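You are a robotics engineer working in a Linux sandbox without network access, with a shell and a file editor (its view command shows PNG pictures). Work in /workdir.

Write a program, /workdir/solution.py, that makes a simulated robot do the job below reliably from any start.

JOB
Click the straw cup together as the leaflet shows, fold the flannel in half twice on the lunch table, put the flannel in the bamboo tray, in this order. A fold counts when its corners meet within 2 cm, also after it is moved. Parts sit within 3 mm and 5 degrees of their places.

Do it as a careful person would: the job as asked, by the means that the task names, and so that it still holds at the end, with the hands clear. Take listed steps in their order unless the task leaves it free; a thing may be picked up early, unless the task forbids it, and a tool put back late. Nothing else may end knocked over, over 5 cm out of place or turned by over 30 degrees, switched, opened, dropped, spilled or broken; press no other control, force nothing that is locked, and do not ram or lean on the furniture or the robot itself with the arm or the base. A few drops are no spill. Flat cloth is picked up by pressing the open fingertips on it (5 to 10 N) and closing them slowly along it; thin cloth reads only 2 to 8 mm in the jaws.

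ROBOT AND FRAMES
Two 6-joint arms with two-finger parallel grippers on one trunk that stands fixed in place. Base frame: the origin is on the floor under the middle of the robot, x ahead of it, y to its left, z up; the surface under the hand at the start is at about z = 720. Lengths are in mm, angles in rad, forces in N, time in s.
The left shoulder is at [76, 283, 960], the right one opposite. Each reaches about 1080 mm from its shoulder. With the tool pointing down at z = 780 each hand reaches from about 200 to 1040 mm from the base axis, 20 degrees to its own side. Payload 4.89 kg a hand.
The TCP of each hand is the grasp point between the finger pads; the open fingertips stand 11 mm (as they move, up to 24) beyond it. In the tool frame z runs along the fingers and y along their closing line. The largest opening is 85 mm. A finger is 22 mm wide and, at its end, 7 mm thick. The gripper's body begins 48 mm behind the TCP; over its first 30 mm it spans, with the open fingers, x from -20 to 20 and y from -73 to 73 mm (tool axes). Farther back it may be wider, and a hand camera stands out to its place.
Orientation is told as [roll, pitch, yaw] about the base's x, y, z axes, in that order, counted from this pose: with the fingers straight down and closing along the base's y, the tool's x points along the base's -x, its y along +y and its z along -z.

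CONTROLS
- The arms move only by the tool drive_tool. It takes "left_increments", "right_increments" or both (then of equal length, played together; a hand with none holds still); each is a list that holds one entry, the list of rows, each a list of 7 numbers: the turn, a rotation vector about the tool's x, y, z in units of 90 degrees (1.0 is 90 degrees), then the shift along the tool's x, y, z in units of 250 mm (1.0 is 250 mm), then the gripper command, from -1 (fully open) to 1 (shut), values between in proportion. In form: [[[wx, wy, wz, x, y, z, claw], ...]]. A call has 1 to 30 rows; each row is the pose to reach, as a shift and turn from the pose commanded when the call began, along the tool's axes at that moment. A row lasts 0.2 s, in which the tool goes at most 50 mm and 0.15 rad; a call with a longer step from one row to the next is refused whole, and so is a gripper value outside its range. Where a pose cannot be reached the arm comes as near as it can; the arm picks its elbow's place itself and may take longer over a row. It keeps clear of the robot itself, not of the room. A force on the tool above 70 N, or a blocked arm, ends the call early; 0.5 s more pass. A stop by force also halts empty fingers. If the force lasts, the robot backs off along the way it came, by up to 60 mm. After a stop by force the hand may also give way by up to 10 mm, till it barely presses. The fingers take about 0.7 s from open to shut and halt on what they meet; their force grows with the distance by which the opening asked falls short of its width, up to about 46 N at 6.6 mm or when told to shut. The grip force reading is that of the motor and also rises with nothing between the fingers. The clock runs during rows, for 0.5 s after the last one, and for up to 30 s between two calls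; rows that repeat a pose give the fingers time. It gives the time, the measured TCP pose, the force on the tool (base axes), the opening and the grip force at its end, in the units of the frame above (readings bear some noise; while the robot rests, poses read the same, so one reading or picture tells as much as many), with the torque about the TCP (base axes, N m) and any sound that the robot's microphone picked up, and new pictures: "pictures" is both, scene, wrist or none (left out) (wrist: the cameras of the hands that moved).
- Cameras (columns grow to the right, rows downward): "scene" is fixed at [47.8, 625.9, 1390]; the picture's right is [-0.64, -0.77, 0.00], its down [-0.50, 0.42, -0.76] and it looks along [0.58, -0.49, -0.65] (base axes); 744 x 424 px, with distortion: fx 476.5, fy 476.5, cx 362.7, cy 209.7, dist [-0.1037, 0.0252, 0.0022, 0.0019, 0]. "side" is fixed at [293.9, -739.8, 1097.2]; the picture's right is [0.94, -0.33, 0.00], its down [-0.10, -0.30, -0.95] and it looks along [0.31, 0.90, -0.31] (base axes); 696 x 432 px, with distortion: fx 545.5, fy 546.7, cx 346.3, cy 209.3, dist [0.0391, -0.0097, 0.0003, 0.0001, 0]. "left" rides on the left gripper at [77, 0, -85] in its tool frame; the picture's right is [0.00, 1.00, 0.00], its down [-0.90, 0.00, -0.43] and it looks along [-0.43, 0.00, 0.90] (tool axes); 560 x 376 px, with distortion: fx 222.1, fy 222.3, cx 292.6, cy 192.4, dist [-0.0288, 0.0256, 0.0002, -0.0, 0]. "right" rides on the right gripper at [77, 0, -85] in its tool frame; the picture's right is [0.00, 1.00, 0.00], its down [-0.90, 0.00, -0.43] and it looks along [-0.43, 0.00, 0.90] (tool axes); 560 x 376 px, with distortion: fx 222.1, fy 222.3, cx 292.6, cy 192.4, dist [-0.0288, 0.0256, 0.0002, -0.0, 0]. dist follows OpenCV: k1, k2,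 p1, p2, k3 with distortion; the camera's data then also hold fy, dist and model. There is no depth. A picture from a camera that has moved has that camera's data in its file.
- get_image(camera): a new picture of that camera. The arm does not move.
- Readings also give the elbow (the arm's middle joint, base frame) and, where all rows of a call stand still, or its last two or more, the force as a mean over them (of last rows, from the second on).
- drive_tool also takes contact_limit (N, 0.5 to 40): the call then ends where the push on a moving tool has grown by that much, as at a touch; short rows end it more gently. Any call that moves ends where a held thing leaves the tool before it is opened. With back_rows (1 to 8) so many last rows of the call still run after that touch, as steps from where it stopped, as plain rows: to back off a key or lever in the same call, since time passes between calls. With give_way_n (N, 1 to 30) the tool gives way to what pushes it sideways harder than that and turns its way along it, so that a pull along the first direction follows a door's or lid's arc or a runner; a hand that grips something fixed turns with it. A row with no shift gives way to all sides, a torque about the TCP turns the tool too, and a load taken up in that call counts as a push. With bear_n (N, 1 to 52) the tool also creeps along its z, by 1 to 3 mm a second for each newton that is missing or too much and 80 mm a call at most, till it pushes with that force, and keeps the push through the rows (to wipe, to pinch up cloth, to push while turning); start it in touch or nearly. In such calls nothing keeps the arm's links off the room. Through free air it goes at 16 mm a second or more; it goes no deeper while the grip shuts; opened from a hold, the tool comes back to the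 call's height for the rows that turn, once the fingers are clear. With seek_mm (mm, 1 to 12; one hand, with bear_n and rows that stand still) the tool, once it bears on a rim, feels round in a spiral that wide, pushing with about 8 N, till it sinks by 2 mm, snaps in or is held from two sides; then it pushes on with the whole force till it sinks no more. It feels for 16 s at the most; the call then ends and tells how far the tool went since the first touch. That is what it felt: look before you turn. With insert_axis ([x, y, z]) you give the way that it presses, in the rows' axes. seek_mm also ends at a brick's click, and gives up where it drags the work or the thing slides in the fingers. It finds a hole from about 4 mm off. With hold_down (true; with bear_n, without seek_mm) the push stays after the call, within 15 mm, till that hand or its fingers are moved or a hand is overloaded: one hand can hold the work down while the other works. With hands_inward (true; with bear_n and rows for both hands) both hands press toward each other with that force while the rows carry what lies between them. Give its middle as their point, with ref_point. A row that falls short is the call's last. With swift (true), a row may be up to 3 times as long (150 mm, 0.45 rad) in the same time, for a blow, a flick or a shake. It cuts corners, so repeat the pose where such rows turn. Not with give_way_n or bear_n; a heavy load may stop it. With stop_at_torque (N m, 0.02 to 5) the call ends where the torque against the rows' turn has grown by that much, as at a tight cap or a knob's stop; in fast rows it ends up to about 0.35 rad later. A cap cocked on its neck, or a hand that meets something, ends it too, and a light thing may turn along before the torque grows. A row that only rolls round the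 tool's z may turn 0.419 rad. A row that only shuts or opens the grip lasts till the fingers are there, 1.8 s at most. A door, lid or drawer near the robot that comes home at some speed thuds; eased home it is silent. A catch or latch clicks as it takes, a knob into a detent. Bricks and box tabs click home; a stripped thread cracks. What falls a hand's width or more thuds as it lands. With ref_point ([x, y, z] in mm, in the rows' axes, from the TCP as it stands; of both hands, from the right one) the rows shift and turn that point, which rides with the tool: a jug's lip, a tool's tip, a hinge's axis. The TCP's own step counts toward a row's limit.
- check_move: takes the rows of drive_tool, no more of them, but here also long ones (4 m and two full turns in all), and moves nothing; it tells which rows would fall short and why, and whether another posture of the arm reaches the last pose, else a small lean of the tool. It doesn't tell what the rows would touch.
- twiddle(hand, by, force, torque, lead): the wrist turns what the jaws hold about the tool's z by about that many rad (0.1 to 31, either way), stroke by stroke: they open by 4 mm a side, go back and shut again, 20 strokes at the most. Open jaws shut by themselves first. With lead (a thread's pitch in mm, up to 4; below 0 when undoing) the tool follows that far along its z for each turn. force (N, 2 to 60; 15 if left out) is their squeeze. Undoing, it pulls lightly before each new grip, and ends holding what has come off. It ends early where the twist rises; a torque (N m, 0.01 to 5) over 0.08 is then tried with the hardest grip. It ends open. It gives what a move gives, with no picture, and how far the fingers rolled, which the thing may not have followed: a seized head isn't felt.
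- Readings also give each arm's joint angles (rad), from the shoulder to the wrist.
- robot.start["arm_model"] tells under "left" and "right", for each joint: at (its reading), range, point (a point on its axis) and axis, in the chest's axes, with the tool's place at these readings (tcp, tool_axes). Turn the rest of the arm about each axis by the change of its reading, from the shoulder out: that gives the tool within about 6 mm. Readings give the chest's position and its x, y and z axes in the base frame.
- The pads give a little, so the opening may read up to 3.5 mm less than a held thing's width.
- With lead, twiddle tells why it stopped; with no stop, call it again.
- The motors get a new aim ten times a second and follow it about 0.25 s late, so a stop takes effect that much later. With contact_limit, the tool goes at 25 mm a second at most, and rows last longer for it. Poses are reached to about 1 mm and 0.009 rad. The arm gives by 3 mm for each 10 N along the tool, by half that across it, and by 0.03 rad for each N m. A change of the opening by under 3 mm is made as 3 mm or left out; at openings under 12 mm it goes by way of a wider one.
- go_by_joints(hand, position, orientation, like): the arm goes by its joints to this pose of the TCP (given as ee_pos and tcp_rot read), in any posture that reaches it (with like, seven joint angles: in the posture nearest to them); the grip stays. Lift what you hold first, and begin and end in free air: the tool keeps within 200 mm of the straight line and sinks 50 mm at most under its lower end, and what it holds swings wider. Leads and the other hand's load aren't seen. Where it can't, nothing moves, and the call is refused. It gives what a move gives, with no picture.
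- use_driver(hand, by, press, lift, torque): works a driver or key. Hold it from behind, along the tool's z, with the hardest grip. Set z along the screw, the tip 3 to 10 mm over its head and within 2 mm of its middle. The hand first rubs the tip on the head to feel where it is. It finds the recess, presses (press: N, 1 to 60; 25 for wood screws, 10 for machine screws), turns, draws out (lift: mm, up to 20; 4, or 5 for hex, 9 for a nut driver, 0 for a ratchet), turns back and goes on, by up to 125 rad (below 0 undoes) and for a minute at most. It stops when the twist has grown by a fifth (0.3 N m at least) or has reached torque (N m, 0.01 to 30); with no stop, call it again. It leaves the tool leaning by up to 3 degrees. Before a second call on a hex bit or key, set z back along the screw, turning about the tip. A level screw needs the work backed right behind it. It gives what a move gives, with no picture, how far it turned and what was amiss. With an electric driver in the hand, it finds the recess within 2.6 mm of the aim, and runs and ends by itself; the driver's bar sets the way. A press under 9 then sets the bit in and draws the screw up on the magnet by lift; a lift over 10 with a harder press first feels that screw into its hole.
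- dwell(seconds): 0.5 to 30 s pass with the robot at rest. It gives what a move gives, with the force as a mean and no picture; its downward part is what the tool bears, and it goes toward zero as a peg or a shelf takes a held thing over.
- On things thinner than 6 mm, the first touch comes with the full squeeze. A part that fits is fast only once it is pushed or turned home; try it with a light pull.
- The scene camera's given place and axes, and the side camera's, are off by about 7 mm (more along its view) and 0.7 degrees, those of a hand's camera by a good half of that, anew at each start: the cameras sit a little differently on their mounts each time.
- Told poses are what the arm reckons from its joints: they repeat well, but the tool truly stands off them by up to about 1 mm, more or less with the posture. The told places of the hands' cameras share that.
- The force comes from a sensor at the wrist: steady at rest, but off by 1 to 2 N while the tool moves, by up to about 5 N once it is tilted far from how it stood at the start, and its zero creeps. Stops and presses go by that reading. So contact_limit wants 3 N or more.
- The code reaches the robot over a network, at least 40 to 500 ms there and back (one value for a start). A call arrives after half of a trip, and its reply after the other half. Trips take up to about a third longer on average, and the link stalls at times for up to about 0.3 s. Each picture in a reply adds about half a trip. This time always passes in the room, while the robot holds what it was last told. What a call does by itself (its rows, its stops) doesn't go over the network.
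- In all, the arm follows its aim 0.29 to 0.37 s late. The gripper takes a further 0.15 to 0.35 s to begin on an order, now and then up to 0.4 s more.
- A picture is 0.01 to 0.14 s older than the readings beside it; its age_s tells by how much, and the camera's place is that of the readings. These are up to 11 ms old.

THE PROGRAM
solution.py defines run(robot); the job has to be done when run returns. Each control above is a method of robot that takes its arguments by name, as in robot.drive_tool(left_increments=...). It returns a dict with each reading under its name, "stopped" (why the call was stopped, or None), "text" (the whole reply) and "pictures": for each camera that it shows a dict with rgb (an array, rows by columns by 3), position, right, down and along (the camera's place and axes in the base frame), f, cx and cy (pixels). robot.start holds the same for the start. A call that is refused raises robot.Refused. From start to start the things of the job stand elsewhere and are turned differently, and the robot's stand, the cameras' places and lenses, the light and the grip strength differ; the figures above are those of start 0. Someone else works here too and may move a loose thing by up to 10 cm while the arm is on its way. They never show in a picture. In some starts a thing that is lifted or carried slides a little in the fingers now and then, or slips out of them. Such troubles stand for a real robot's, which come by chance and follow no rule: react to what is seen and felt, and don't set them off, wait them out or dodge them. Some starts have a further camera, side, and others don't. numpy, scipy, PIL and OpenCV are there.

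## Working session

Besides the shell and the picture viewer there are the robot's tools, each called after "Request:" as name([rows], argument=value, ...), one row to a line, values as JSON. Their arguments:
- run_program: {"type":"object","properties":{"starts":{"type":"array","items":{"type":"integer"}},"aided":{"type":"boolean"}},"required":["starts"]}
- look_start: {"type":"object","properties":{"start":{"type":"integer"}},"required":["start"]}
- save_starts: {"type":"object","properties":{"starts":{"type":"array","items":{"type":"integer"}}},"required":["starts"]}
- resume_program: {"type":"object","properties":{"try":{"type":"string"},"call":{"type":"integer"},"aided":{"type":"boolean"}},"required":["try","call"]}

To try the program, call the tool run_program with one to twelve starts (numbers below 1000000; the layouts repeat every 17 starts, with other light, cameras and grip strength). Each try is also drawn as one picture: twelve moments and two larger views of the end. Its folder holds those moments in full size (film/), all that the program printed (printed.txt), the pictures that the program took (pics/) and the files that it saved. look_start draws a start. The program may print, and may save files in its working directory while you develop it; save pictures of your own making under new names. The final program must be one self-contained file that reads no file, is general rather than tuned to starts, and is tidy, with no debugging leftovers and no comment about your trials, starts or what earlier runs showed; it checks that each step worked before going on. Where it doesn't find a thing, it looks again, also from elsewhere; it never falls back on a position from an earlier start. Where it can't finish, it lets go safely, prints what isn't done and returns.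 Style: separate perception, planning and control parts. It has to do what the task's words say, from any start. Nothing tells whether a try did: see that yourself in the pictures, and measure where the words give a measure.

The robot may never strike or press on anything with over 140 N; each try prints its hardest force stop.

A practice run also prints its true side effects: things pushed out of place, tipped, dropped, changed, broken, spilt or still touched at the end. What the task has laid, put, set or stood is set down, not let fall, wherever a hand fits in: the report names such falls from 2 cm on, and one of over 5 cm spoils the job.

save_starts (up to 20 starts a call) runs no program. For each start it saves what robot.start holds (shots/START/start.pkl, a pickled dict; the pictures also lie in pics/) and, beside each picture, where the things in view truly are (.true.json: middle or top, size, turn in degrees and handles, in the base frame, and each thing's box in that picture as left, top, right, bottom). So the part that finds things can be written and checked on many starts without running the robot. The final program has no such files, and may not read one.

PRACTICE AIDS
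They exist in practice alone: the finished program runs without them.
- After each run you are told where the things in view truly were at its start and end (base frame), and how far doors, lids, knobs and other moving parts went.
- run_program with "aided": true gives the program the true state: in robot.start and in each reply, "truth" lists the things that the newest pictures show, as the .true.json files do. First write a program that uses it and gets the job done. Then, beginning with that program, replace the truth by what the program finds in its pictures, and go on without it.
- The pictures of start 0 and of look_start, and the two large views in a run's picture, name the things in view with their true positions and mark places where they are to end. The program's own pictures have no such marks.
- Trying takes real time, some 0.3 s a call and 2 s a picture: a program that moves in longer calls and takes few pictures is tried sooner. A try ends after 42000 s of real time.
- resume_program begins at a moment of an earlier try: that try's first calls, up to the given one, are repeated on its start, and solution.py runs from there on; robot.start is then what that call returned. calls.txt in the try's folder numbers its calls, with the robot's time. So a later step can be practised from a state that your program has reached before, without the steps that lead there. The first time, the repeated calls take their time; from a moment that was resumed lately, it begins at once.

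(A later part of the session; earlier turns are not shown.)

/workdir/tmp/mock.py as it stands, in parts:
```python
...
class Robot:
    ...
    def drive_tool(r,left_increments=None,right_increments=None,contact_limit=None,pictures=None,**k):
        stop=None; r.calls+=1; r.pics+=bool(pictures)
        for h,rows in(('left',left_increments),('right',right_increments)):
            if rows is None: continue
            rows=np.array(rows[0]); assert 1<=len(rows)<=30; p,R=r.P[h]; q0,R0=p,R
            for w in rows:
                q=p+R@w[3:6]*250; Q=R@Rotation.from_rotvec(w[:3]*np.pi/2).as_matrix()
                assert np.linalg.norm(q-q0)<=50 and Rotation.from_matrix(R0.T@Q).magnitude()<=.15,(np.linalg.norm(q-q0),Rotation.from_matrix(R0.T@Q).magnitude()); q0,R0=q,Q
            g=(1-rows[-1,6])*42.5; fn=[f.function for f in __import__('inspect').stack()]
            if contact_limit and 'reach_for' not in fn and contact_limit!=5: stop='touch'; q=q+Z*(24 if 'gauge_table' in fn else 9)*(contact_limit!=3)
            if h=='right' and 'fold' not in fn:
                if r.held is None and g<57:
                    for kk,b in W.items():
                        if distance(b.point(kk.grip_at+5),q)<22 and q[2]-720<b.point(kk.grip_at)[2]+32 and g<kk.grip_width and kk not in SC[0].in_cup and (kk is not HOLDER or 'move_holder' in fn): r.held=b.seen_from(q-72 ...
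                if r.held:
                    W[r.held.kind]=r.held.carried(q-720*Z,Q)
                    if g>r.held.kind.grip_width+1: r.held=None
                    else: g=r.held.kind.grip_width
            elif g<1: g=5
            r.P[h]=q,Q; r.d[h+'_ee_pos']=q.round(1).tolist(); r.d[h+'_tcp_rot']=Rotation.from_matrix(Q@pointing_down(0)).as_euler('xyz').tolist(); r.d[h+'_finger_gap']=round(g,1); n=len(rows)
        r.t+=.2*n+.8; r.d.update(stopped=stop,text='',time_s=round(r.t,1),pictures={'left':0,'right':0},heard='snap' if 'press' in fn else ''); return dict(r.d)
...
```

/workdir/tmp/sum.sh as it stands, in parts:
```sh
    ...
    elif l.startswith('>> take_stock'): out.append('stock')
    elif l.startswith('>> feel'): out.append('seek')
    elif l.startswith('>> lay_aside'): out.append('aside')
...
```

```bash
cd /workdir && sed -i "s/if contact_limit and 'reach_for' not in fn/if contact_limit and 'tap_for_hole' not in fn and 'reach_for' not in fn/" tmp/mock.py && timeout 500 python3 tmp/mock.py 3 2>&1 | tail -3 | cut -c1-200;  timeout 500 python3 tmp/mock.py 6 2>&1 | tail -3 | cut -c1-200
```

```text
3 time 408 calls 167 pics 53 {'holder': [545.0, -478.0, 8.0], 'mouthpiece': [545.0, -478.0, 120.0], 'cover': [545.0, -478.0, 90.0]}
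6 time 415 calls 170 pics 54 {'holder': [545.0, -432.0, 8.0], 'mouthpiece': [545.0, -432.0, 127.0], 'cover': [545.0, -432.0, 90.0]}
```

Request:
run_program(starts=[17,18,19,20,21,22,23,24,25,27,28,29], aided=true)

```text
start 17: the program ran to its end; ended at 694 s after 254 calls; force stops 0; side effects: none; picture: runs/018_start17/film.png
truly, at the start (base frame, mm): two-handled cup holder middle [649.0, -45.0, 756.0], turned -11.0 degrees; white cup liner middle [646.0, -169.0, 773.0], turned -93.0 degrees; purple name band middle [639.0, -264.0, 735.0], turned -93.0 degrees; blue straw middle [644.0, -342.0, 790.0], turned -93.0 degrees; yellow cup lid middle [556.0, -168.0, 742.0], turned -93.0 degrees; pink mouthpiece middle [548.0, -252.0, 743.0], turned -93.0 degrees; green straw cover middle [549.0, -322.0, 762.0], turned -93.0 degrees; flannel middle [595.0, 195.0, 738.0], its own corners [[499.0, 207.0, 723.0], [582.0, 133.0, 723.0], [771.0, 226.0, 723.0], [561.0, 301.0, 725.0]], 38% lying open; lunch table top [750.0, 100.0, 720.0], turned 180.0 degrees; cloth tray top [519.0, 421.0, 725.0], turned -70.0 degrees; cup parts board middle [598.0, -245.0, 742.0], turned -93.0 degrees; bamboo tray middle [519.0, 421.0, 729.0], turned -70.0 degrees; straw cup leaflet middle [914.0, 163.0, 853.0], turned -75.0 degrees
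truly, at the end (base frame, mm): two-handled cup holder middle [448.0, -425.0, 756.0], turned -90.0 degrees; white cup liner middle [447.0, -426.0, 773.0], turned -175.0 degrees; purple name band middle [448.0, -425.0, 773.0], turned -59.0 degrees; blue straw middle [447.0, -426.0, 799.0], turned -109.0 degrees; yellow cup lid middle [447.0, -426.0, 823.0], turned -60.0 degrees; pink mouthpiece middle [447.0, -426.0, 866.0], turned 5.0 degrees; green straw cover middle [447.0, -426.0, 855.0], turned 174.0 degrees; flannel middle [523.0, 413.0, 737.0], its own corners [[572.0, 496.0, 734.0], [570.0, 504.0, 741.0], [550.0, 498.0, 748.0], [560.0, 500.0, 728.0]], 28% lying open; lunch table top [750.0, 100.0, 720.0], turned 180.0 degrees; cloth tray top [519.0, 421.0, 725.0], turned -70.0 degrees; bamboo tray middle [519.0, 421.0, 729.0], turned -70.0 degrees; cup parts board middle [598.0, -245.0, 742.0], turned -93.0 degrees; straw cup leaflet middle [914.0, 163.0, 853.0], turned -75.0 degrees

start 18: the program ran to its end; ended at 505 s after 198 calls; force stops 0; side effects: none; picture: runs/018_start18/film.png
truly, at the start (base frame, mm): two-handled cup holder middle [673.0, -20.0, 756.0], turned 111.0 degrees; white cup liner middle [690.0, -167.0, 773.0], turned -90.0 degrees; purple name band middle [687.0, -263.0, 735.0], turned -90.0 degrees; blue straw middle [695.0, -340.0, 790.0], turned -90.0 degrees; yellow cup lid middle [600.0, -170.0, 742.0], turned -90.0 degrees; pink mouthpiece middle [595.0, -255.0, 743.0], turned -90.0 degrees; green straw cover middle [600.0, -325.0, 762.0], turned -90.0 degrees; flannel middle [645.0, 195.0, 738.0], its own corners [[549.0, 207.0, 723.0], [632.0, 133.0, 723.0], [821.0, 226.0, 723.0], [611.0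, 301.0, 725.0]], 38% lying open; lunch table top [800.0, 100.0, 720.0], turned 180.0 degrees; cloth tray top [665.0, 436.0, 725.0], turned -86.0 degrees; bamboo tray middle [665.0, 436.0, 729.0], turned -86.0 degrees; cup parts board middle [645.0, -245.0, 742.0], turned -90.0 degrees
truly, at the end (base frame, mm): two-handled cup holder middle [498.0, -425.0, 756.0], turned 92.0 degrees; white cup liner middle [497.0, -424.0, 773.0], turned -173.0 degrees; purple name band middle [497.0, -425.0, 773.0], turned -66.0 degrees; blue straw middle [497.0, -425.0, 799.0], turned -82.0 degrees; yellow cup lid middle [497.0, -425.0, 823.0], turned -55.0 degrees; pink mouthpiece middle [497.0, -425.0, 866.0], turned -49.0 degrees; green straw cover middle [497.0, -425.0, 855.0], turned -90.0 degrees; flannel middle [666.0, 429.0, 737.0], its own corners [[730.0, 493.0, 731.0], [725.0, 503.0, 731.0], [719.0, 506.0, 738.0], [712.0, 508.0, 729.0]], 27% lying open; lunch table top [800.0, 100.0, 720.0], turned 180.0 degrees; cloth tray top [665.0, 436.0, 725.0], turned -86.0 degrees; bamboo tray middle [665.0, 436.0, 729.0], turned -86.0 degrees; cup parts board middle [645.0, -245.0, 742.0], turned -90.0 degrees

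start 19: the program ran to its end; ended at 904 s after 300 calls; force stops 0; side effects: cloth tray was pushed out of place; picture: runs/018_start19/film.png
truly, at the start (base frame, mm): two-handled cup holder middle [623.0, -55.0, 756.0], turned -2.0 degrees; white cup liner middle [590.0, -217.0, 773.0], turned -90.0 degrees; purple name band middle [587.0, -313.0, 735.0], turned -90.0 degrees; blue straw middle [595.0, -390.0, 790.0], turned -90.0 degrees; yellow cup lid middle [500.0, -220.0, 742.0], turned -90.0 degrees; pink mouthpiece middle [495.0, -305.0, 743.0], turned -90.0 degrees; green straw cover middle [500.0, -375.0, 762.0], turned -90.0 degrees; flannel middle [545.0, 143.0, 740.0], its own corners [[450.0, 157.0, 723.0], [532.0, 83.0, 723.0], [719.0, 176.0, 723.0], [507.0, 241.0, 757.0]], 35% lying open; lunch table top [700.0, 50.0, 720.0], turned 180.0 degrees; cloth tray top [563.0, 322.0, 725.0], turned -93.0 degrees; cup parts board middle [545.0, -295.0, 742.0], turned -90.0 degrees; bamboo tray middle [563.0, 322.0, 729.0], turned -93.0 degrees; straw cup leaflet middle [868.0, 147.0, 853.0], turned -104.0 degrees
truly, at the end (base frame, mm): two-handled cup holder middle [399.0, -475.0, 756.0], turned -92.0 degrees; white cup liner middle [398.0, -475.0, 773.0], turned -163.0 degrees; purple name band middle [399.0, -475.0, 773.0], turned -84.0 degrees; blue straw middle [398.0, -476.0, 799.0], turned -79.0 degrees; yellow cup lid middle [398.0, -475.0, 823.0], turned -35.0 degrees; pink mouthpiece middle [398.0, -476.0, 866.0], turned -46.0 degrees; green straw cover middle [398.0, -475.0, 855.0], turned -90.0 degrees; flannel middle [511.0, 303.0, 742.0], its own corners [[420.0, 417.0, 732.0], [412.0, 400.0, 737.0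], [589.0, 279.0, 776.0], [590.0, 275.0, 740.0]], 35% lying open; lunch table top [700.0, 50.0, 720.0], turned 180.0 degrees; cloth tray top [499.0, 327.0, 725.0], turned -8.0 degrees; cup parts board middle [545.0, -295.0, 742.0], turned -90.0 degrees; bamboo tray middle [499.0, 327.0, 729.0], turned -8.0 degrees; straw cup leaflet middle [868.0, 147.0, 853.0], turned -104.0 degrees
Not done: put the flannel in the tray (the flannel is not between the fingers).

start 20: the program ran to its end; ended at 659 s after 256 calls; force stops 0; side effects: none; picture: runs/018_start20/film.png
truly, at the start (base frame, mm): two-handled cup holder middle [764.0, -62.0, 756.0], turned -139.0 degrees; white cup liner middle [761.0, -222.0, 773.0], turned -95.0 degrees; purple name band middle [750.0, -317.0, 735.0], turned -95.0 degrees; blue straw middle [752.0, -395.0, 790.0], turned -95.0 degrees; yellow cup lid middle [671.0, -217.0, 742.0], turned -95.0 degrees; pink mouthpiece middle [659.0, -302.0, 743.0], turned -95.0 degrees; green straw cover middle [658.0, -372.0, 762.0], turned -95.0 degrees; flannel middle [695.0, 145.0, 738.0], its own corners [[599.0, 157.0, 723.0], [682.0, 83.0, 723.0], [871.0, 177.0, 723.0], [661.0, 252.0, 725.0]], 38% lying open; lunch table top [850.0, 50.0, 720.0], turned -180.0 degrees; cloth tray top [611.0, 354.0, 725.0], turned -65.0 degrees; cup parts board middle [710.0, -296.0, 742.0], turned -95.0 degrees; bamboo tray middle [611.0, 354.0, 729.0], turned -65.0 degrees
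truly, at the end (base frame, mm): two-handled cup holder middle [548.0, -478.0, 756.0], turned -89.0 degrees; white cup liner middle [548.0, -480.0, 773.0], turned 178.0 degrees; purple name band middle [548.0, -479.0, 773.0], turned -73.0 degrees; blue straw middle [548.0, -480.0, 799.0], turned -82.0 degrees; yellow cup lid middle [548.0, -480.0, 823.0], turned -80.0 degrees; pink mouthpiece middle [548.0, -480.0, 866.0], turned -135.0 degrees; green straw cover middle [548.0, -480.0, 855.0], turned -95.0 degrees; flannel middle [612.0, 359.0, 737.0], its own corners [[653.0, 445.0, 732.0], [649.0, 453.0, 738.0], [639.0, 448.0, 748.0], [634.0, 445.0, 728.0]], 28% lying open; lunch table top [850.0, 50.0, 720.0], turned -180.0 degrees; cloth tray top [612.0, 358.0, 725.0], turned -65.0 degrees; bamboo tray middle [612.0, 358.0, 729.0], turned -65.0 degrees; cup parts board middle [710.0, -296.0, 742.0], turned -95.0 degrees

start 21: the program ran to its end; ended at 300 s after 81 calls; force stops 0; side effects: none; picture: runs/018_start21/film.png
truly, at the start (base frame, mm): two-handled cup holder middle [733.0, -114.0, 756.0], turned 162.0 degrees; white cup liner middle [740.0, -267.0, 773.0], turned -90.0 degrees; purple name band middle [737.0, -363.0, 735.0], turned -90.0 degrees; blue straw middle [745.0, -440.0, 790.0], turned -90.0 degrees; yellow cup lid middle [650.0, -270.0, 742.0], turned -90.0 degrees; pink mouthpiece middle [586.0, -273.0, 728.0], turned -20.0 degrees; green straw cover middle [650.0, -425.0, 762.0], turned -90.0 degrees; flannel middle [695.0, 95.0, 738.0], its own corners [[599.0, 107.0, 723.0], [682.0, 33.0, 723.0], [871.0, 126.0, 723.0], [661.0, 201.0, 725.0]], 38% lying open; lunch table top [850.0, 0.0, 720.0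], turned 180.0 degrees; cloth tray top [611.0, 342.0, 725.0], turned -60.0 degrees; cup parts board middle [695.0, -345.0, 742.0], turned -90.0 degrees; bamboo tray middle [611.0, 342.0, 729.0], turned -60.0 degrees
truly, at the end (base frame, mm): two-handled cup holder middle [570.0, -119.0, 756.0], turned 170.0 degrees; white cup liner middle [740.0, -267.0, 773.0], turned -90.0 degrees; purple name band middle [737.0, -363.0, 735.0], turned -90.0 degrees; blue straw middle [745.0, -440.0, 790.0], turned -90.0 degrees; yellow cup lid middle [650.0, -270.0, 742.0], turned -90.0 degrees; pink mouthpiece middle [586.0, -273.0, 728.0], turned -20.0 degrees; green straw cover middle [650.0, -425.0, 762.0], turned -90.0 degrees; flannel middle [695.0, 95.0, 738.0], its own corners [[599.0, 107.0, 723.0], [682.0, 33.0, 723.0], [871.0, 126.0, 723.0], [661.0, 201.0, 725.0]], 38% lying open; lunch table top [850.0, 0.0, 720.0], turned 180.0 degrees; cloth tray top [611.0, 342.0, 725.0], turned -60.0 degrees; bamboo tray middle [611.0, 342.0, 729.0], turned -60.0 degrees; cup parts board middle [695.0, -345.0, 742.0], turned -90.0 degrees
Not done: clear the holder out of the way (a move was stopped: stopped in row 4 (right hand): the held thing left the tool; the commanded pose is now the measured one).
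Not done: click the cup together.
Not done: fold the flannel twice.
Not done: put the flannel in the tray.

start 22: the program ran to its end; ended at 882 s after 260 calls; force stops 0; side effects: cloth tray was pushed out of place; picture: runs/018_start22/film.png
truly, at the start (base frame, mm): two-handled cup holder middle [703.0, -32.0, 756.0], turned 85.0 degrees; white cup liner middle [746.0, -168.0, 773.0], turned -94.0 degrees; purple name band middle [736.0, -263.0, 735.0], turned -94.0 degrees; blue straw middle [739.0, -341.0, 790.0], turned -94.0 degrees; yellow cup lid middle [656.0, -165.0, 742.0], turned -94.0 degrees; pink mouthpiece middle [645.0, -249.0, 743.0], turned -94.0 degrees; green straw cover middle [645.0, -319.0, 762.0], turned -94.0 degrees; flannel middle [696.0, 194.0, 739.0], its own corners [[600.0, 207.0, 723.0], [682.0, 133.0, 723.0], [871.0, 224.0, 723.0], [663.0, 288.0, 757.0]], 36% lying open; lunch table top [850.0, 100.0, 720.0], turned 180.0 degrees; cloth tray top [705.0, 381.0, 725.0], turned -86.0 degrees; bamboo tray middle [705.0, 381.0, 729.0], turned -86.0 degrees; cup parts board middle [696.0, -243.0, 742.0], turned -94.0 degrees
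truly, at the end (base frame, mm): two-handled cup holder middle [546.0, -426.0, 756.0], turned 88.0 degrees; white cup liner middle [734.0, -216.0, 773.0], turned -85.0 degrees; purple name band middle [736.0, -278.0, 735.0], turned -95.0 degrees; blue straw middle [739.0, -341.0, 790.0], turned -94.0 degrees; yellow cup lid middle [656.0, -165.0, 742.0], turned -94.0 degrees; pink mouthpiece middle [645.0, -249.0, 743.0], turned -94.0 degrees; green straw cover middle [645.0, -319.0, 762.0], turned -94.0 degrees; flannel middle [634.0, 305.0, 741.0], its own corners [[729.0, 378.0, 728.0], [728.0, 381.0, 738.0], [705.0, 388.0, 743.0], [564.0, 229.0, 737.0]], 32% lying open; lunch table top [850.0, 100.0, 720.0], turned 180.0 degrees; cloth tray top [669.0, 317.0, 725.0], turned -88.0 degrees; bamboo tray middle [669.0, 317.0, 729.0], turned -88.0 degrees; cup parts board middle [696.0, -243.0, 742.0], turned -94.0 degrees; straw cup leaflet middle [1005.0, 68.0, 853.0], turned -102.0 degrees
Not done: click the cup together (the liner is nowhere to be seen).
Not done: put the flannel in the tray (the flannel is not between the fingers).

start 23: the program ran to its end; ended at 667 s after 196 calls; force stops 1, the hardest at 108 N; side effects: none; picture: runs/018_start23/film.png
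truly, at the start (base frame, mm): two-handled cup holder middle [713.0, -18.0, 756.0], turned 83.0 degrees; white cup liner middle [745.0, -168.0, 773.0], turned -84.0 degrees; purple name band middle [751.0, -263.0, 735.0], turned -84.0 degrees; blue straw middle [767.0, -339.0, 790.0], turned -84.0 degrees; yellow cup lid middle [656.0, -179.0, 742.0], turned -84.0 degrees; pink mouthpiece middle [577.0, -191.0, 728.0], turned -60.0 degrees; green straw cover middle [671.0, -334.0, 762.0], turned -84.0 degrees; flannel middle [695.0, 195.0, 738.0], its own corners [[599.0, 207.0, 723.0], [682.0, 133.0, 723.0], [871.0, 226.0, 723.0], [665.0, 300.0, 724.0]], 37% lying open; lunch table top [850.0, 100.0, 720.0], turned 180.0 degrees; cloth tray top [651.0, 406.0, 725.0], turned -83.0 degrees; bamboo tray middle [651.0, 406.0, 729.0], turned -83.0 degrees; cup parts board middle [708.0, -250.0, 742.0], turned -84.0 degrees; straw cup leaflet middle [1029.0, 120.0, 853.0], turned -104.0 degrees
truly, at the end (base frame, mm): two-handled cup holder middle [622.0, -431.0, 756.0], turned 90.0 degrees; white cup liner middle [659.0, -178.0, 773.0], turned -143.0 degrees; purple name band middle [623.0, -432.0, 773.0], turned -13.0 degrees; blue straw middle [767.0, -339.0, 790.0], turned -84.0 degrees; yellow cup lid middle [659.0, -178.0, 823.0], turned -82.0 degrees; pink mouthpiece middle [577.0, -191.0, 728.0], turned -60.0 degrees; green straw cover middle [671.0, -334.0, 762.0], turned -84.0 degrees; flannel middle [648.0, 403.0, 738.0], its own corners [[708.0, 480.0, 728.0], [708.0, 477.0, 735.0], [690.0, 478.0, 749.0], [692.0, 480.0, 728.0]], 25% lying open; lunch table top [850.0, 100.0, 720.0], turned 180.0 degrees; cloth tray top [651.0, 406.0, 725.0], turned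 -83.0 degrees; bamboo tray middle [651.0, 406.0, 729.0], turned -83.0 degrees; cup parts board middle [708.0, -250.0, 742.0], turned -84.0 degrees; straw cup leaflet middle [1029.0, 120.0, 853.0], turned -104.0 degrees
Not done: click the cup together (the holder is nowhere to be seen).

start 24: the program ran to its end; ended at 569 s after 226 calls; force stops 0; side effects: none; picture: runs/018_start24/film.png
truly, at the start (base frame, mm): two-handled cup holder middle [690.0, -163.0, 756.0], turned 174.0 degrees; white cup liner middle [690.0, -317.0, 773.0], turned -90.0 degrees; purple name band middle [731.0, -418.0, 734.0], turned -90.0 degrees; blue straw middle [695.0, -490.0, 790.0], turned -90.0 degrees; yellow cup lid middle [600.0, -320.0, 742.0], turned -90.0 degrees; pink mouthpiece middle [755.0, -325.0, 728.0], turned -67.0 degrees; green straw cover middle [600.0, -475.0, 762.0], turned -90.0 degrees; flannel middle [646.0, 39.0, 741.0], its own corners [[523.0, 43.0, 729.0], [632.0, -13.0, 723.0], [795.0, 11.0, 724.0], [627.0, 156.0, 728.0]], 34% lying open; lunch table top [800.0, -50.0, 720.0], turned -180.0 degrees; cloth tray top [647.0, 211.0, 725.0], turned -78.0 degrees; bamboo tray middle [647.0, 211.0, 729.0], turned -78.0 degrees; cup parts board middle [645.0, -395.0, 742.0], turned -90.0 degrees
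truly, at the end (base frame, mm): two-handled cup holder middle [498.0, -572.0, 756.0], turned 89.0 degrees; white cup liner middle [497.0, -573.0, 773.0], turned 178.0 degrees; purple name band middle [498.0, -573.0, 773.0], turned -22.0 degrees; blue straw middle [497.0, -573.0, 799.0], turned -75.0 degrees; yellow cup lid middle [497.0, -573.0, 823.0], turned -66.0 degrees; pink mouthpiece middle [497.0, -573.0, 866.0], turned 91.0 degrees; green straw cover middle [497.0, -573.0, 855.0], turned -15.0 degrees; flannel middle [644.0, 209.0, 741.0], its own corners [[693.0, 287.0, 729.0], [698.0, 290.0, 739.0], [674.0, 284.0, 764.0], [680.0, 290.0, 728.0]], 24% lying open; lunch table top [800.0, -50.0, 720.0], turned -180.0 degrees; cloth tray top [650.0, 215.0, 725.0], turned -79.0 degrees; bamboo tray middle [650.0, 215.0, 729.0], turned -79.0 degrees; cup parts board middle [645.0, -395.0, 742.0], turned -90.0 degrees; straw cup leaflet middle [975.0, -120.0, 853.0], turned -103.0 degrees

start 25: the program ran to its end; ended at 1091 s after 344 calls; force stops 0; side effects: none; picture: runs/018_start25/film.png
truly, at the start (base frame, mm): two-handled cup holder middle [749.0, 29.0, 756.0], turned -30.0 degrees; white cup liner middle [738.0, -119.0, 773.0], turned -91.0 degrees; purple name band middle [734.0, -215.0, 735.0], turned -91.0 degrees; blue straw middle [742.0, -292.0, 790.0], turned -91.0 degrees; yellow cup lid middle [648.0, -121.0, 742.0], turned -91.0 degrees; pink mouthpiece middle [642.0, -206.0, 743.0], turned -91.0 degrees; green straw cover middle [647.0, -276.0, 762.0], turned -91.0 degrees; flannel middle [696.0, 244.0, 739.0], its own corners [[599.0, 256.0, 723.0], [682.0, 183.0, 723.0], [871.0, 275.0, 723.0], [661.0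, 351.0, 725.0]], 38% lying open; lunch table top [850.0, 150.0, 720.0], turned 180.0 degrees; cloth tray top [711.0, 452.0, 725.0], turned -101.0 degrees; cup parts board middle [693.0, -196.0, 742.0], turned -91.0 degrees; bamboo tray middle [711.0, 452.0, 729.0], turned -101.0 degrees
truly, at the end (base frame, mm): two-handled cup holder middle [548.0, -370.0, 756.0], turned -90.0 degrees; white cup liner middle [549.0, -370.0, 773.0], turned -179.0 degrees; purple name band middle [548.0, -370.0, 773.0], turned -9.0 degrees; blue straw middle [549.0, -371.0, 799.0], turned -106.0 degrees; yellow cup lid middle [549.0, -370.0, 823.0], turned -99.0 degrees; pink mouthpiece middle [549.0, -371.0, 867.0], turned -57.0 degrees; green straw cover middle [549.0, -370.0, 855.0], turned -91.0 degrees; flannel middle [691.0, 111.0, 723.0], its own corners [[842.0, 240.0, 723.0], [562.0, 271.0, 723.0], [534.0, -24.0, 723.0], [824.0, -43.0, 728.0]], 100% lying open; lunch table top [850.0, 150.0, 720.0], turned 180.0 degrees; cloth tray top [711.0, 452.0, 725.0], turned -101.0 degrees; bamboo tray middle [711.0, 452.0, 729.0], turned -101.0 degrees; cup parts board middle [693.0, -196.0, 742.0], turned -91.0 degrees; straw cup leaflet middle [1020.0, 261.0, 853.0], turned -108.0 degrees
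Not done: fold the flannel twice (the flannel is not to be seen as a whole).
Not done: put the flannel in the tray.

start 27: the program ran to its end; ended at 519 s after 182 calls; force stops 0; side effects: none; picture: runs/018_start27/film.png
truly, at the start (base frame, mm): two-handled cup holder middle [752.0, -77.0, 756.0], turned -5.0 degrees; white cup liner middle [800.0, -220.0, 769.0], turned 107.0 degrees; purple name band middle [737.0, -313.0, 735.0], turned -90.0 degrees; blue straw middle [745.0, -390.0, 790.0], turned -90.0 degrees; yellow cup lid middle [650.0, -220.0, 742.0], turned -90.0 degrees; pink mouthpiece middle [645.0, -305.0, 743.0], turned -90.0 degrees; green straw cover middle [650.0, -375.0, 762.0], turned -90.0 degrees; flannel middle [695.0, 145.0, 739.0], its own corners [[599.0, 156.0, 723.0], [682.0, 83.0, 723.0], [870.0, 173.0, 723.0], [658.0, 243.0, 744.0]], 37% lying open; lunch table top [850.0, 50.0, 720.0], turned 180.0 degrees; cloth tray top [637.0, 355.0, 725.0], turned -103.0 degrees; bamboo tray middle [637.0, 355.0, 729.0], turned -103.0 degrees; cup parts board middle [695.0, -295.0, 742.0], turned -90.0 degrees
truly, at the end (base frame, mm): two-handled cup holder middle [547.0, -472.0, 756.0], turned -91.0 degrees; white cup liner middle [547.0, -472.0, 773.0], turned 107.0 degrees; purple name band middle [737.0, -313.0, 735.0], turned -90.0 degrees; blue straw middle [745.0, -390.0, 790.0], turned -90.0 degrees; yellow cup lid middle [650.0, -220.0, 742.0], turned -90.0 degrees; pink mouthpiece middle [645.0, -305.0, 743.0], turned -90.0 degrees; green straw cover middle [650.0, -375.0, 762.0], turned -90.0 degrees; flannel middle [640.0, 344.0, 739.0], its own corners [[607.0, 433.0, 728.0], [609.0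, 435.0, 734.0], [601.0, 422.0, 746.0], [591.0, 424.0, 731.0]], 26% lying open; lunch table top [850.0, 50.0, 720.0], turned 180.0 degrees; cloth tray top [637.0, 355.0, 725.0], turned -103.0 degrees; bamboo tray middle [637.0, 355.0, 729.0], turned -103.0 degrees; cup parts board middle [695.0, -295.0, 742.0], turned -90.0 degrees; straw cup leaflet middle [1033.0, 112.0, 853.0], turned -80.0 degrees
Not done: click the cup together (a move was stopped: stopped in row 1 (right hand): the held thing left the tool; the commanded pose is now the measured one).

start 28: the program ran to its end; ended at 660 s after 242 calls; force stops 0; side effects: none; picture: runs/018_start28/film.png
truly, at the start (base frame, mm): two-handled cup holder middle [714.0, -121.0, 756.0], turned 93.0 degrees; white cup liner middle [740.0, -267.0, 773.0], turned -90.0 degrees; purple name band middle [737.0, -363.0, 735.0], turned -90.0 degrees; blue straw middle [745.0, -440.0, 790.0], turned -90.0 degrees; yellow cup lid middle [650.0, -270.0, 742.0], turned -90.0 degrees; pink mouthpiece middle [645.0, -355.0, 743.0], turned -90.0 degrees; green straw cover middle [650.0, -425.0, 762.0], turned -90.0 degrees; flannel middle [695.0, 95.0, 738.0], its own corners [[599.0, 107.0, 723.0], [682.0, 33.0, 723.0], [871.0, 127.0, 723.0], [661.0, 202.0, 725.0]], 38% lying open; lunch table top [850.0, 0.0, 720.0], turned -180.0 degrees; cloth tray top [718.0, 350.0, 725.0], turned -112.0 degrees; cup parts board middle [695.0, -345.0, 742.0], turned -90.0 degrees; bamboo tray middle [718.0, 350.0, 729.0], turned -112.0 degrees; straw cup leaflet middle [1015.0, -1.0, 853.0], turned -80.0 degrees
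truly, at the end (base frame, mm): two-handled cup holder middle [548.0, -522.0, 756.0], turned 87.0 degrees; white cup liner middle [549.0, -522.0, 773.0], turned 179.0 degrees; purple name band middle [548.0, -522.0, 773.0], turned 119.0 degrees; blue straw middle [548.0, -522.0, 799.0], turned -96.0 degrees; yellow cup lid middle [549.0, -522.0, 823.0], turned -60.0 degrees; pink mouthpiece middle [548.0, -522.0, 866.0], turned -74.0 degrees; green straw cover middle [549.0, -522.0, 855.0], turned -89.0 degrees; flannel middle [718.0, 305.0, 739.0], its own corners [[720.0, 399.0, 728.0], [725.0, 398.0, 734.0], [707.0, 400.0, 744.0], [693.0, 393.0, 728.0]], 26% lying open; lunch table top [850.0, 0.0, 720.0], turned -180.0 degrees; cloth tray top [724.0, 312.0, 725.0], turned -112.0 degrees; bamboo tray middle [724.0, 312.0, 729.0], turned -112.0 degrees; cup parts board middle [695.0, -345.0, 742.0], turned -90.0 degrees; straw cup leaflet middle [1015.0, -1.0, 853.0], turned -80.0 degrees

start 29: the program ran to its end; ended at 726 s after 257 calls; force stops 0; side effects: none; picture: runs/018_start29/film.png
truly, at the start (base frame, mm): two-handled cup holder middle [682.0, 9.0, 756.0], turned -168.0 degrees; white cup liner middle [690.0, -117.0, 773.0], turned -90.0 degrees; purple name band middle [687.0, -213.0, 735.0], turned -90.0 degrees; blue straw middle [695.0, -290.0, 790.0], turned -90.0 degrees; yellow cup lid middle [600.0, -120.0, 742.0], turned -90.0 degrees; pink mouthpiece middle [595.0, -205.0, 743.0], turned -90.0 degrees; green straw cover middle [600.0, -275.0, 762.0], turned -90.0 degrees; flannel middle [645.0, 245.0, 740.0], its own corners [[550.0, 258.0, 723.0], [632.0, 183.0, 723.0], [820.0, 278.0, 723.0], [613.0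, 352.0, 741.0]], 37% lying open; lunch table top [800.0, 150.0, 720.0], turned 180.0 degrees; cloth tray top [576.0, 444.0, 725.0], turned -111.0 degrees; cup parts board middle [645.0, -195.0, 742.0], turned -90.0 degrees; bamboo tray middle [576.0, 444.0, 729.0], turned -111.0 degrees; straw cup leaflet middle [982.0, 232.0, 853.0], turned -81.0 degrees
truly, at the end (base frame, mm): two-handled cup holder middle [499.0, -373.0, 756.0], turned -87.0 degrees; white cup liner middle [498.0, -373.0, 773.0], turned -180.0 degrees; purple name band middle [498.0, -373.0, 773.0], turned -71.0 degrees; blue straw middle [497.0, -373.0, 799.0], turned -103.0 degrees; yellow cup lid middle [498.0, -373.0, 823.0], turned -45.0 degrees; pink mouthpiece middle [497.0, -373.0, 866.0], turned -53.0 degrees; green straw cover middle [498.0, -373.0, 855.0], turned -90.0 degrees; flannel middle [575.0, 445.0, 737.0], its own corners [[555.0, 543.0, 729.0], [553.0, 544.0, 739.0], [548.0, 533.0, 749.0], [549.0, 530.0, 728.0]], 27% lying open; lunch table top [800.0, 150.0, 720.0], turned 180.0 degrees; cloth tray top [576.0, 444.0, 725.0], turned -111.0 degrees; bamboo tray middle [576.0, 444.0, 729.0], turned -111.0 degrees; cup parts board middle [645.0, -195.0, 742.0], turned -90.0 degrees; straw cup leaflet middle [982.0, 232.0, 853.0], turned -81.0 degrees
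```

```bash
cd /workdir && sed -i "s/elif l.startswith('>> feel'): out.append('seek')/elif l.startswith('>> feel'): out.append('seek')\n    elif ' 3.5 stopped' in l and out and 'straw' in [o[1:] for o in out if o[0]=='|'][-1:]: out.append('tap')\n    elif l.startswith('>> spread'): break/" tmp/sum.sh && tmp/sum.sh 018
```

```text
== 018_start17 REAL 4051  mount [-2.83, 2.81, 7.21, -0.02, -0.19, -0.07] table 720.0
   [58:row 16 held thing left the tool; the commanded] stock |liner |band |lid seek snap |straw |mouthpiece ag0.38st [302:the mouthpiece has slipped out of the fingers] stock |mouthpiece [330:the right hand does not reach] stock |mouthpiece t102 top snap |cover seek snap
== 018_start18 REAL 3082  mount [1.25, 0.34, -11.52, -0.22, 0.27, 0.1] table 720.0
   |liner |band |lid snap |straw |mouthpiece ag0.38st snap |cover seek snap
== 018_start19 REAL 5835  mount [-1.09, 1.65, -5.32, -0.16, -0.25, -0.15] table 720.0
   |liner |band |lid seek snap |straw |mouthpiece ag0.38st snap |cover seek snap
== 018_start20 REAL 3901  mount [2.02, 1.57, 5.4, -0.03, 0.13, 0.06] table 720.0
   |liner ag0.32li |band |lid seek snap |straw |mouthpiece ag0.35st snap |cover snap
== 018_start21 REAL 1045  mount [3.28, -1.69, -5.2, -0.2, -0.5, -0.28] table 720.0
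   [58:row 7 held thing left the tool; the commanded ] stock [100:row 4 held thing left the tool; the commanded ] stock [142:row 3 held thing left the tool; the commanded ] stock [184:row 5 held thing left the tool; the commanded ] stock [226:row 4 held thing left the tool; the commanded ]
== 018_start22 REAL 4420  mount [2.9, 1.51, -0.69, 0.14, 0.45, 0.18] table 720.0
   [69:row 4 held thing left the tool; the commanded ] stock [109:row 2 held thing left the tool; the commanded ] stock stock [173:row 6 held thing left the tool; the commanded ] stock |liner [243:the liner is nowhere to be seen] stock |liner [290:the liner is nowhere to be seen] stock |liner [337:the liner is nowhere to be seen] stock |liner [384:the liner is nowhere to be seen] stock |liner stock [464:the liner is nowhere to be seen] stock |liner [511:the liner is nowhere to be seen] [518:the liner is nowhere to be seen]
== 018_start23 REAL 3983  mount [2.17, 1.29, -1.78, -0.3, 0.05, -0.0] table 720.0
   |liner |band |lid seek snap rim ag-0.03li [198:the holder is nowhere to be seen] [203:the holder is nowhere to be seen] stock [225:the holder is nowhere to be seen] stock [245:the holder is nowhere to be seen] stock [265:the holder is nowhere to be seen] stock [285:the holder is nowhere to be seen] stock [305:the holder is nowhere to be seen] [309:the holder is nowhere to be seen]
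== 018_start24 REAL 3583  mount [3.33, -0.74, -8.24, -0.19, 0.03, -0.03] table 720.0
   |liner |band t13 |lid snap |straw tap tap tap tap |mouthpiece ag0.43st t102 seek top snap |cover seek snap
== 018_start25 REAL 7710  mount [-4.32, -0.28, -3.58, -0.2, 0.23, 0.16] table 720.0
   |liner ag0.39li |band |lid snap |straw |mouthpiece ag0.36st seek rim ag0.36st snap |cover snap
== 018_start27 REAL 3019  mount [0.1, 2.9, 2.33, 0.03, -0.17, -0.06] table 720.0
   |liner t12 [94:row 4 held thing left the tool; the commanded ] stock |liner t90 ag0.44li top [177:row 1 held thing left the tool; the commanded ] stock |liner top [207:the liner is not on the cup] stock |liner top [244:row 1 held thing left the tool; the commanded ] stock |liner top [284:row 1 held thing left the tool; the commanded ] stock |liner top [323:row 1 held thing left the tool; the commanded ] [329:row 1 held thing left the tool; the commanded ]
== 018_start28 REAL 3971  mount [0.94, 3.84, -1.56, -0.0, 0.07, 0.02] table 720.0
   |liner ag0.38li |band ag0.08ba stock |lid seek snap |straw |mouthpiece ag0.42st snap |cover seek snap
== 018_start29 REAL 4267  mount [-1.49, -1.79, 2.36, 0.03, 0.09, 0.05] table 720.0
   |liner ag0.42li |band |lid snap |straw |mouthpiece snap |cover snap
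```

```bash
cd /workdir && for s in 21 22 17; do echo == $s; awk '/<< reach_for  \(holder/{p=1} /!! move_holder|look_closely holder/{if(p)p=0} p' runs/018_start$s/log.txt | cut -c1-190 | head -16; done; for s in 18 19 20 23 24 25 27 28 29; do awk '/<< reach_for  \(holder/{p=1} /!! move_holder|look_closely holder/{if(p)p=0} p' runs/018_start$s/log.txt | grep -o " g[0-9.]*/[0-9.]*" | tr '\n' ' '; echo; done
```

```text
== 21
<< reach_for  (holder mid [731.9, -114.7, 23.0] ax [0.0, 0.0, 1.0] ERR [-1.1, -0.7, 0.0] tilt 0/0, Way([731.9, -114.7, 46.3] yaw 160 lean 0))
   71.9 r n3 [731.9, -114.7, 46.3] > [731.7, -114.2, 45.0] y160 l0 F[0.2, -0.3, 0.1] g67.2/10.2 stopped in row 3 (right hand): the held thing left the tool; the commanded  
   72.9 r n3 [731.7, -114.2, 45.0] > [732.1, -114.2, 46.2] y160 l0 F[0.4, 0.8, 0.9] g63.6/25.1 stopped in row 1 (right hand): the held thing left the tool; the commanded  
   75.1 r n30 [546.0, -520.0, 58.3] > [576.0, -114.8, 74.1] y160 l0 F[0.4, 0.0, -0.3] g56.4/0.0 stopped in row 7 (right hand): the held thing left the tool; the commanded  
<< reach_for  (holder mid [641.2, -115.6, 23.0] ax [0.0, 0.0, 1.0] ERR [-0.8, -0.6, 0.0] tilt 0/0, Way([641.2, -115.6, 46.3] yaw 165 lean 0))
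   123.0 r n3 [641.2, -115.6, 46.3] > [641.4, -115.6, 46.1] y165 l0 F[0.3, 0.1, -1.0] g64.0/1.9 stopped in row 3 (right hand): the held thing left the tool; the commanded  
   125.6 r n3 [641.4, -115.6, 46.1] > [641.2, -115.6, 46.6] y165 l0 F[0.9, 0.1, -0.3] g60.4/13.3 stopped in row 3 (right hand): the held thing left the tool; the commanded  
   127.2 r n27 [546.0, -520.5, 58.3] > [560.5, -115.0, 73.7] y165 l0 F[0.3, -0.1, 0.0] g56.4/0.1 stopped in row 4 (right hand): the held thing left the tool; the commanded  
<< reach_for  (holder mid [626.1, -116.3, 23.0] ax [0.0, 0.0, 1.0] ERR [-0.9, -0.3, 0.0] tilt 0/0, Way([626.1, -116.3, 46.3] yaw 165 lean 0))
   177.6 r n3 [626.1, -116.3, 46.3] > [626.3, -116.3, 45.6] y165 l0 F[0.3, -0.3, -1.1] g63.6/2.4 stopped in row 3 (right hand): the held thing left the tool; the commanded  
   180.9 r n3 [626.3, -116.3, 45.6] > [626.2, -116.2, 45.9] y165 l0 F[-0.3, 0.0, -0.2] g56.8/13.3  
   182.3 r n27 [546.0, -521.0, 58.3] > [585.1, -116.2, 75.6] y165 l0 F[0.1, 0.0, -0.2] g55.6/0.1 stopped in row 3 (right hand): the held thing left the tool; the commanded  
<< reach_for  (holder mid [625.4, -116.9, 23.0] ax [0.0, 0.0, 1.0] ERR [-0.6, -0.9, 0.0] tilt 0/0, Way([625.4, -116.9, 46.3] yaw 165 lean 0))
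   233.7 r n3 [625.4, -116.9, 46.3] > [625.6, -116.5, 47.2] y165 l0 F[0.3, -0.2, 1.4] g63.6/2.6  
   236.1 r n3 [625.4, -116.9, 46.3] > [625.2, -116.8, 45.9] y165 l0 F[-1.2, 0.0, 0.0] g65.6/12.1 stopped in row 3 (right hand): the held thing left the tool; the commanded  
   237.9 r n27 [546.0, -521.5, 58.3] > [545.8, -117.2, 75.0] y159 l0 F[0.0, -0.6, -0.5] g56.4/0.1 stopped in row 5 (right hand): the held thing left the tool; the commanded  
== 22
<< reach_for  (holder mid [703.0, -31.0, 23.0] ax [0.0, 0.0, 1.0] ERR [0.0, 1.0, 0.0] tilt 0/0, Way([703.0, -31.0, 46.3] yaw 85 lean 0))
   82.0 r n3 [703.0, -31.0, 46.3] > [702.6, -30.7, 47.4] y85 l0 F[-0.2, -0.2, 4.0] g62.5/3.3  
   84.0 r n3 [703.0, -31.0, 46.3] > [702.9, -30.8, 45.9] y85 l0 F[0.9, -0.5, 0.2] g57.5/13.9 stopped in row 3 (right hand): the held thing left the tool; the commanded  
   85.3 r n20 [546.0, -423.3, 58.3] > [622.7, -30.8, 68.6] y85 l0 F[-0.2, -0.4, 0.3] g56.0/0.0 stopped in row 4 (right hand): the held thing left the tool; the commanded  
<< reach_for  (holder mid [682.2, -31.4, 23.0] ax [0.0, 0.0, 1.0] ERR [0.2, 0.6, 0.0] tilt 0/0, Way([682.2, -31.4, 46.3] yaw 85 lean 0))
   124.8 r n3 [682.2, -31.4, 46.3] > [682.1, -31.6, 46.6] y85 l0 F[1.0, 0.1, 2.2] g64.0/2.7  
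   127.1 r n3 [682.2, -31.4, 46.3] > [681.8, -31.6, 46.1] y85 l0 F[-0.3, -0.5, 1.9] g55.5/9.7  
   128.2 r n19 [546.0, -422.9, 58.3] > [671.8, -31.6, 67.7] y85 l0 F[0.0, 0.4, -1.8] g58.0/5.9 stopped in row 2 (right hand): the held thing left the tool; the commanded  
<< reach_for  (holder mid [586.7, -0.1, 23.0] ax [0.0, 0.0, 1.0] ERR [-0.3, 1.9, 0.0] tilt 0/0, Way([586.7, -0.1, 46.3] yaw 85 lean 0))
   198.0 r n3 [586.7, -0.1, 46.3] > [586.7, -0.0, 47.0] y85 l0 F[0.8, -0.3, 2.7] g63.5/3.1  
   200.3 r n3 [586.7, -0.1, 46.3] > [586.0, 0.0, 45.8] y85 l0 F[0.2, -0.2, 0.4] g59.5/4.9  
   202.1 r n18 [546.0, -422.0, 58.3] > [545.3, -58.3, 68.1] y90 l0 F[-0.1, 0.1, 0.4] g56.5/0.0 stopped in row 6 (right hand): the held thing left the tool; the commanded  
<< reach_for  (holder mid [548.5, -1.4, 23.0] ax [0.0, 0.0, 1.0] ERR [-0.5, 1.6, 0.0] tilt 0/0, Way([548.5, -1.4, 46.3] yaw 95 lean 0))
   244.5 r n3 [548.5, -1.4, 46.3] > [548.8, -1.4, 47.5] y95 l0 F[-0.5, -1.1, 4.3] g62.5/3.4  
   246.6 r n3 [548.5, -1.4, 46.3] > [548.8, -1.4, 46.1] y95 l0 F[0.6, -0.4, 0.8] g66.0/0.8 stopped in row 3 (right hand): the held thing left the tool; the commanded  
   250.7 r n17 [546.0, -424.0, 58.3] > [545.2, -424.6, 59.3] y90 l0 F[-0.1, -0.2, -0.8] g57.5/5.3  
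== 17
<< reach_for  (holder mid [649.9, -44.8, 23.0] ax [0.0, 0.0, 1.0] ERR [0.9, 0.2, 0.0] tilt 0/0, Way([649.9, -44.8, 46.3] yaw 170 lean 0))
   63.8 r n3 [649.9, -44.8, 46.3] > [649.8, -44.6, 44.8] y170 l0 F[-0.3, 0.0, -0.9] g64.0/1.5 stopped in row 3 (right hand): the held thing left the tool; the commanded  
   65.8 r n3 [649.8, -44.6, 44.8] > [649.9, -44.5, 45.2] y170 l0 F[0.6, 0.2, -0.1] g56.2/6.2  
   69.6 r n30 [448.0, -422.4, 58.3] > [447.8, -44.8, 67.7] y108 l0 F[-0.1, -0.1, -1.5] g56.2/5.6 stopped in row 16 (right hand): the held thing left the tool; the commanded 
<< reach_for  (holder mid [447.6, -44.9, 23.0] ax [0.0, 0.0, 1.0] ERR [0.6, 0.1, 0.0] tilt 0/0, Way([447.6, -44.9, 46.3] yaw 105 lean 0))
   115.9 r n3 [447.6, -44.9, 46.3] > [447.6, -44.2, 47.6] y105 l0 F[-0.5, -0.4, 3.4] g61.4/3.9  
   117.6 r n3 [447.6, -44.9, 46.3] > [447.9, -44.5, 46.6] y105 l0 F[0.8, 0.3, -0.1] g65.9/10.8 stopped in row 3 (right hand): the held thing left the tool; the commanded  
   121.6 r n16 [448.0, -424.4, 58.3] > [448.1, -424.6, 58.4] y90 l0 F[0.3, 0.1, -1.2] g54.8/7.1  
   123.6 r n5 [448.0, -424.4, 45.3] > [448.3, -424.8, 47.6] y90 l0 F[0.5, 0.0, -1.4] g54.8/7.3 4 stopped in row 5 (right hand): the force on the tool changed by as much as  
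   125.2 r n1 [448.3, -424.8, 47.6] > [448.3, -424.8, 47.5] y90 l0 F[0.4, 0.1, 0.4] g85.1/0.0  
 g64.0/2.7  g58.8/13.9  g57.7/7.1  g57.7/7.2  g85.3/0.1 
 g62.6/2.6  g55.4/8.2  g55.1/7.1  g55.1/7.4  g55.1/7.4  g85.3/0.0 
 g63.9/3.3  g58.0/6.1  g58.0/6.9  g58.0/5.9  g84.8/0.0 
 g64.0/3.3  g57.5/7.7  g57.3/6.6  g57.3/6.3  g85.3/0.2 
 g63.7/2.4  g57.6/5.7  g57.6/4.9  g57.6/4.5  g57.6/4.8  g85.1/0.0 
 g64.0/2.7  g57.9/8.3  g57.6/6.5  g57.6/7.0  g85.1/0.0 
 g64.0/3.0  g56.1/8.7  g56.1/7.7  g56.1/7.4  g56.1/7.9  g85.3/0.0 
 g64.1/2.6  g61.6/21.0  g57.2/4.7  g57.2/5.5  g85.1/0.1 
 g63.6/1.9  g57.6/5.4  g57.2/4.2  g57.6/5.2  g85.1/0.1 
```

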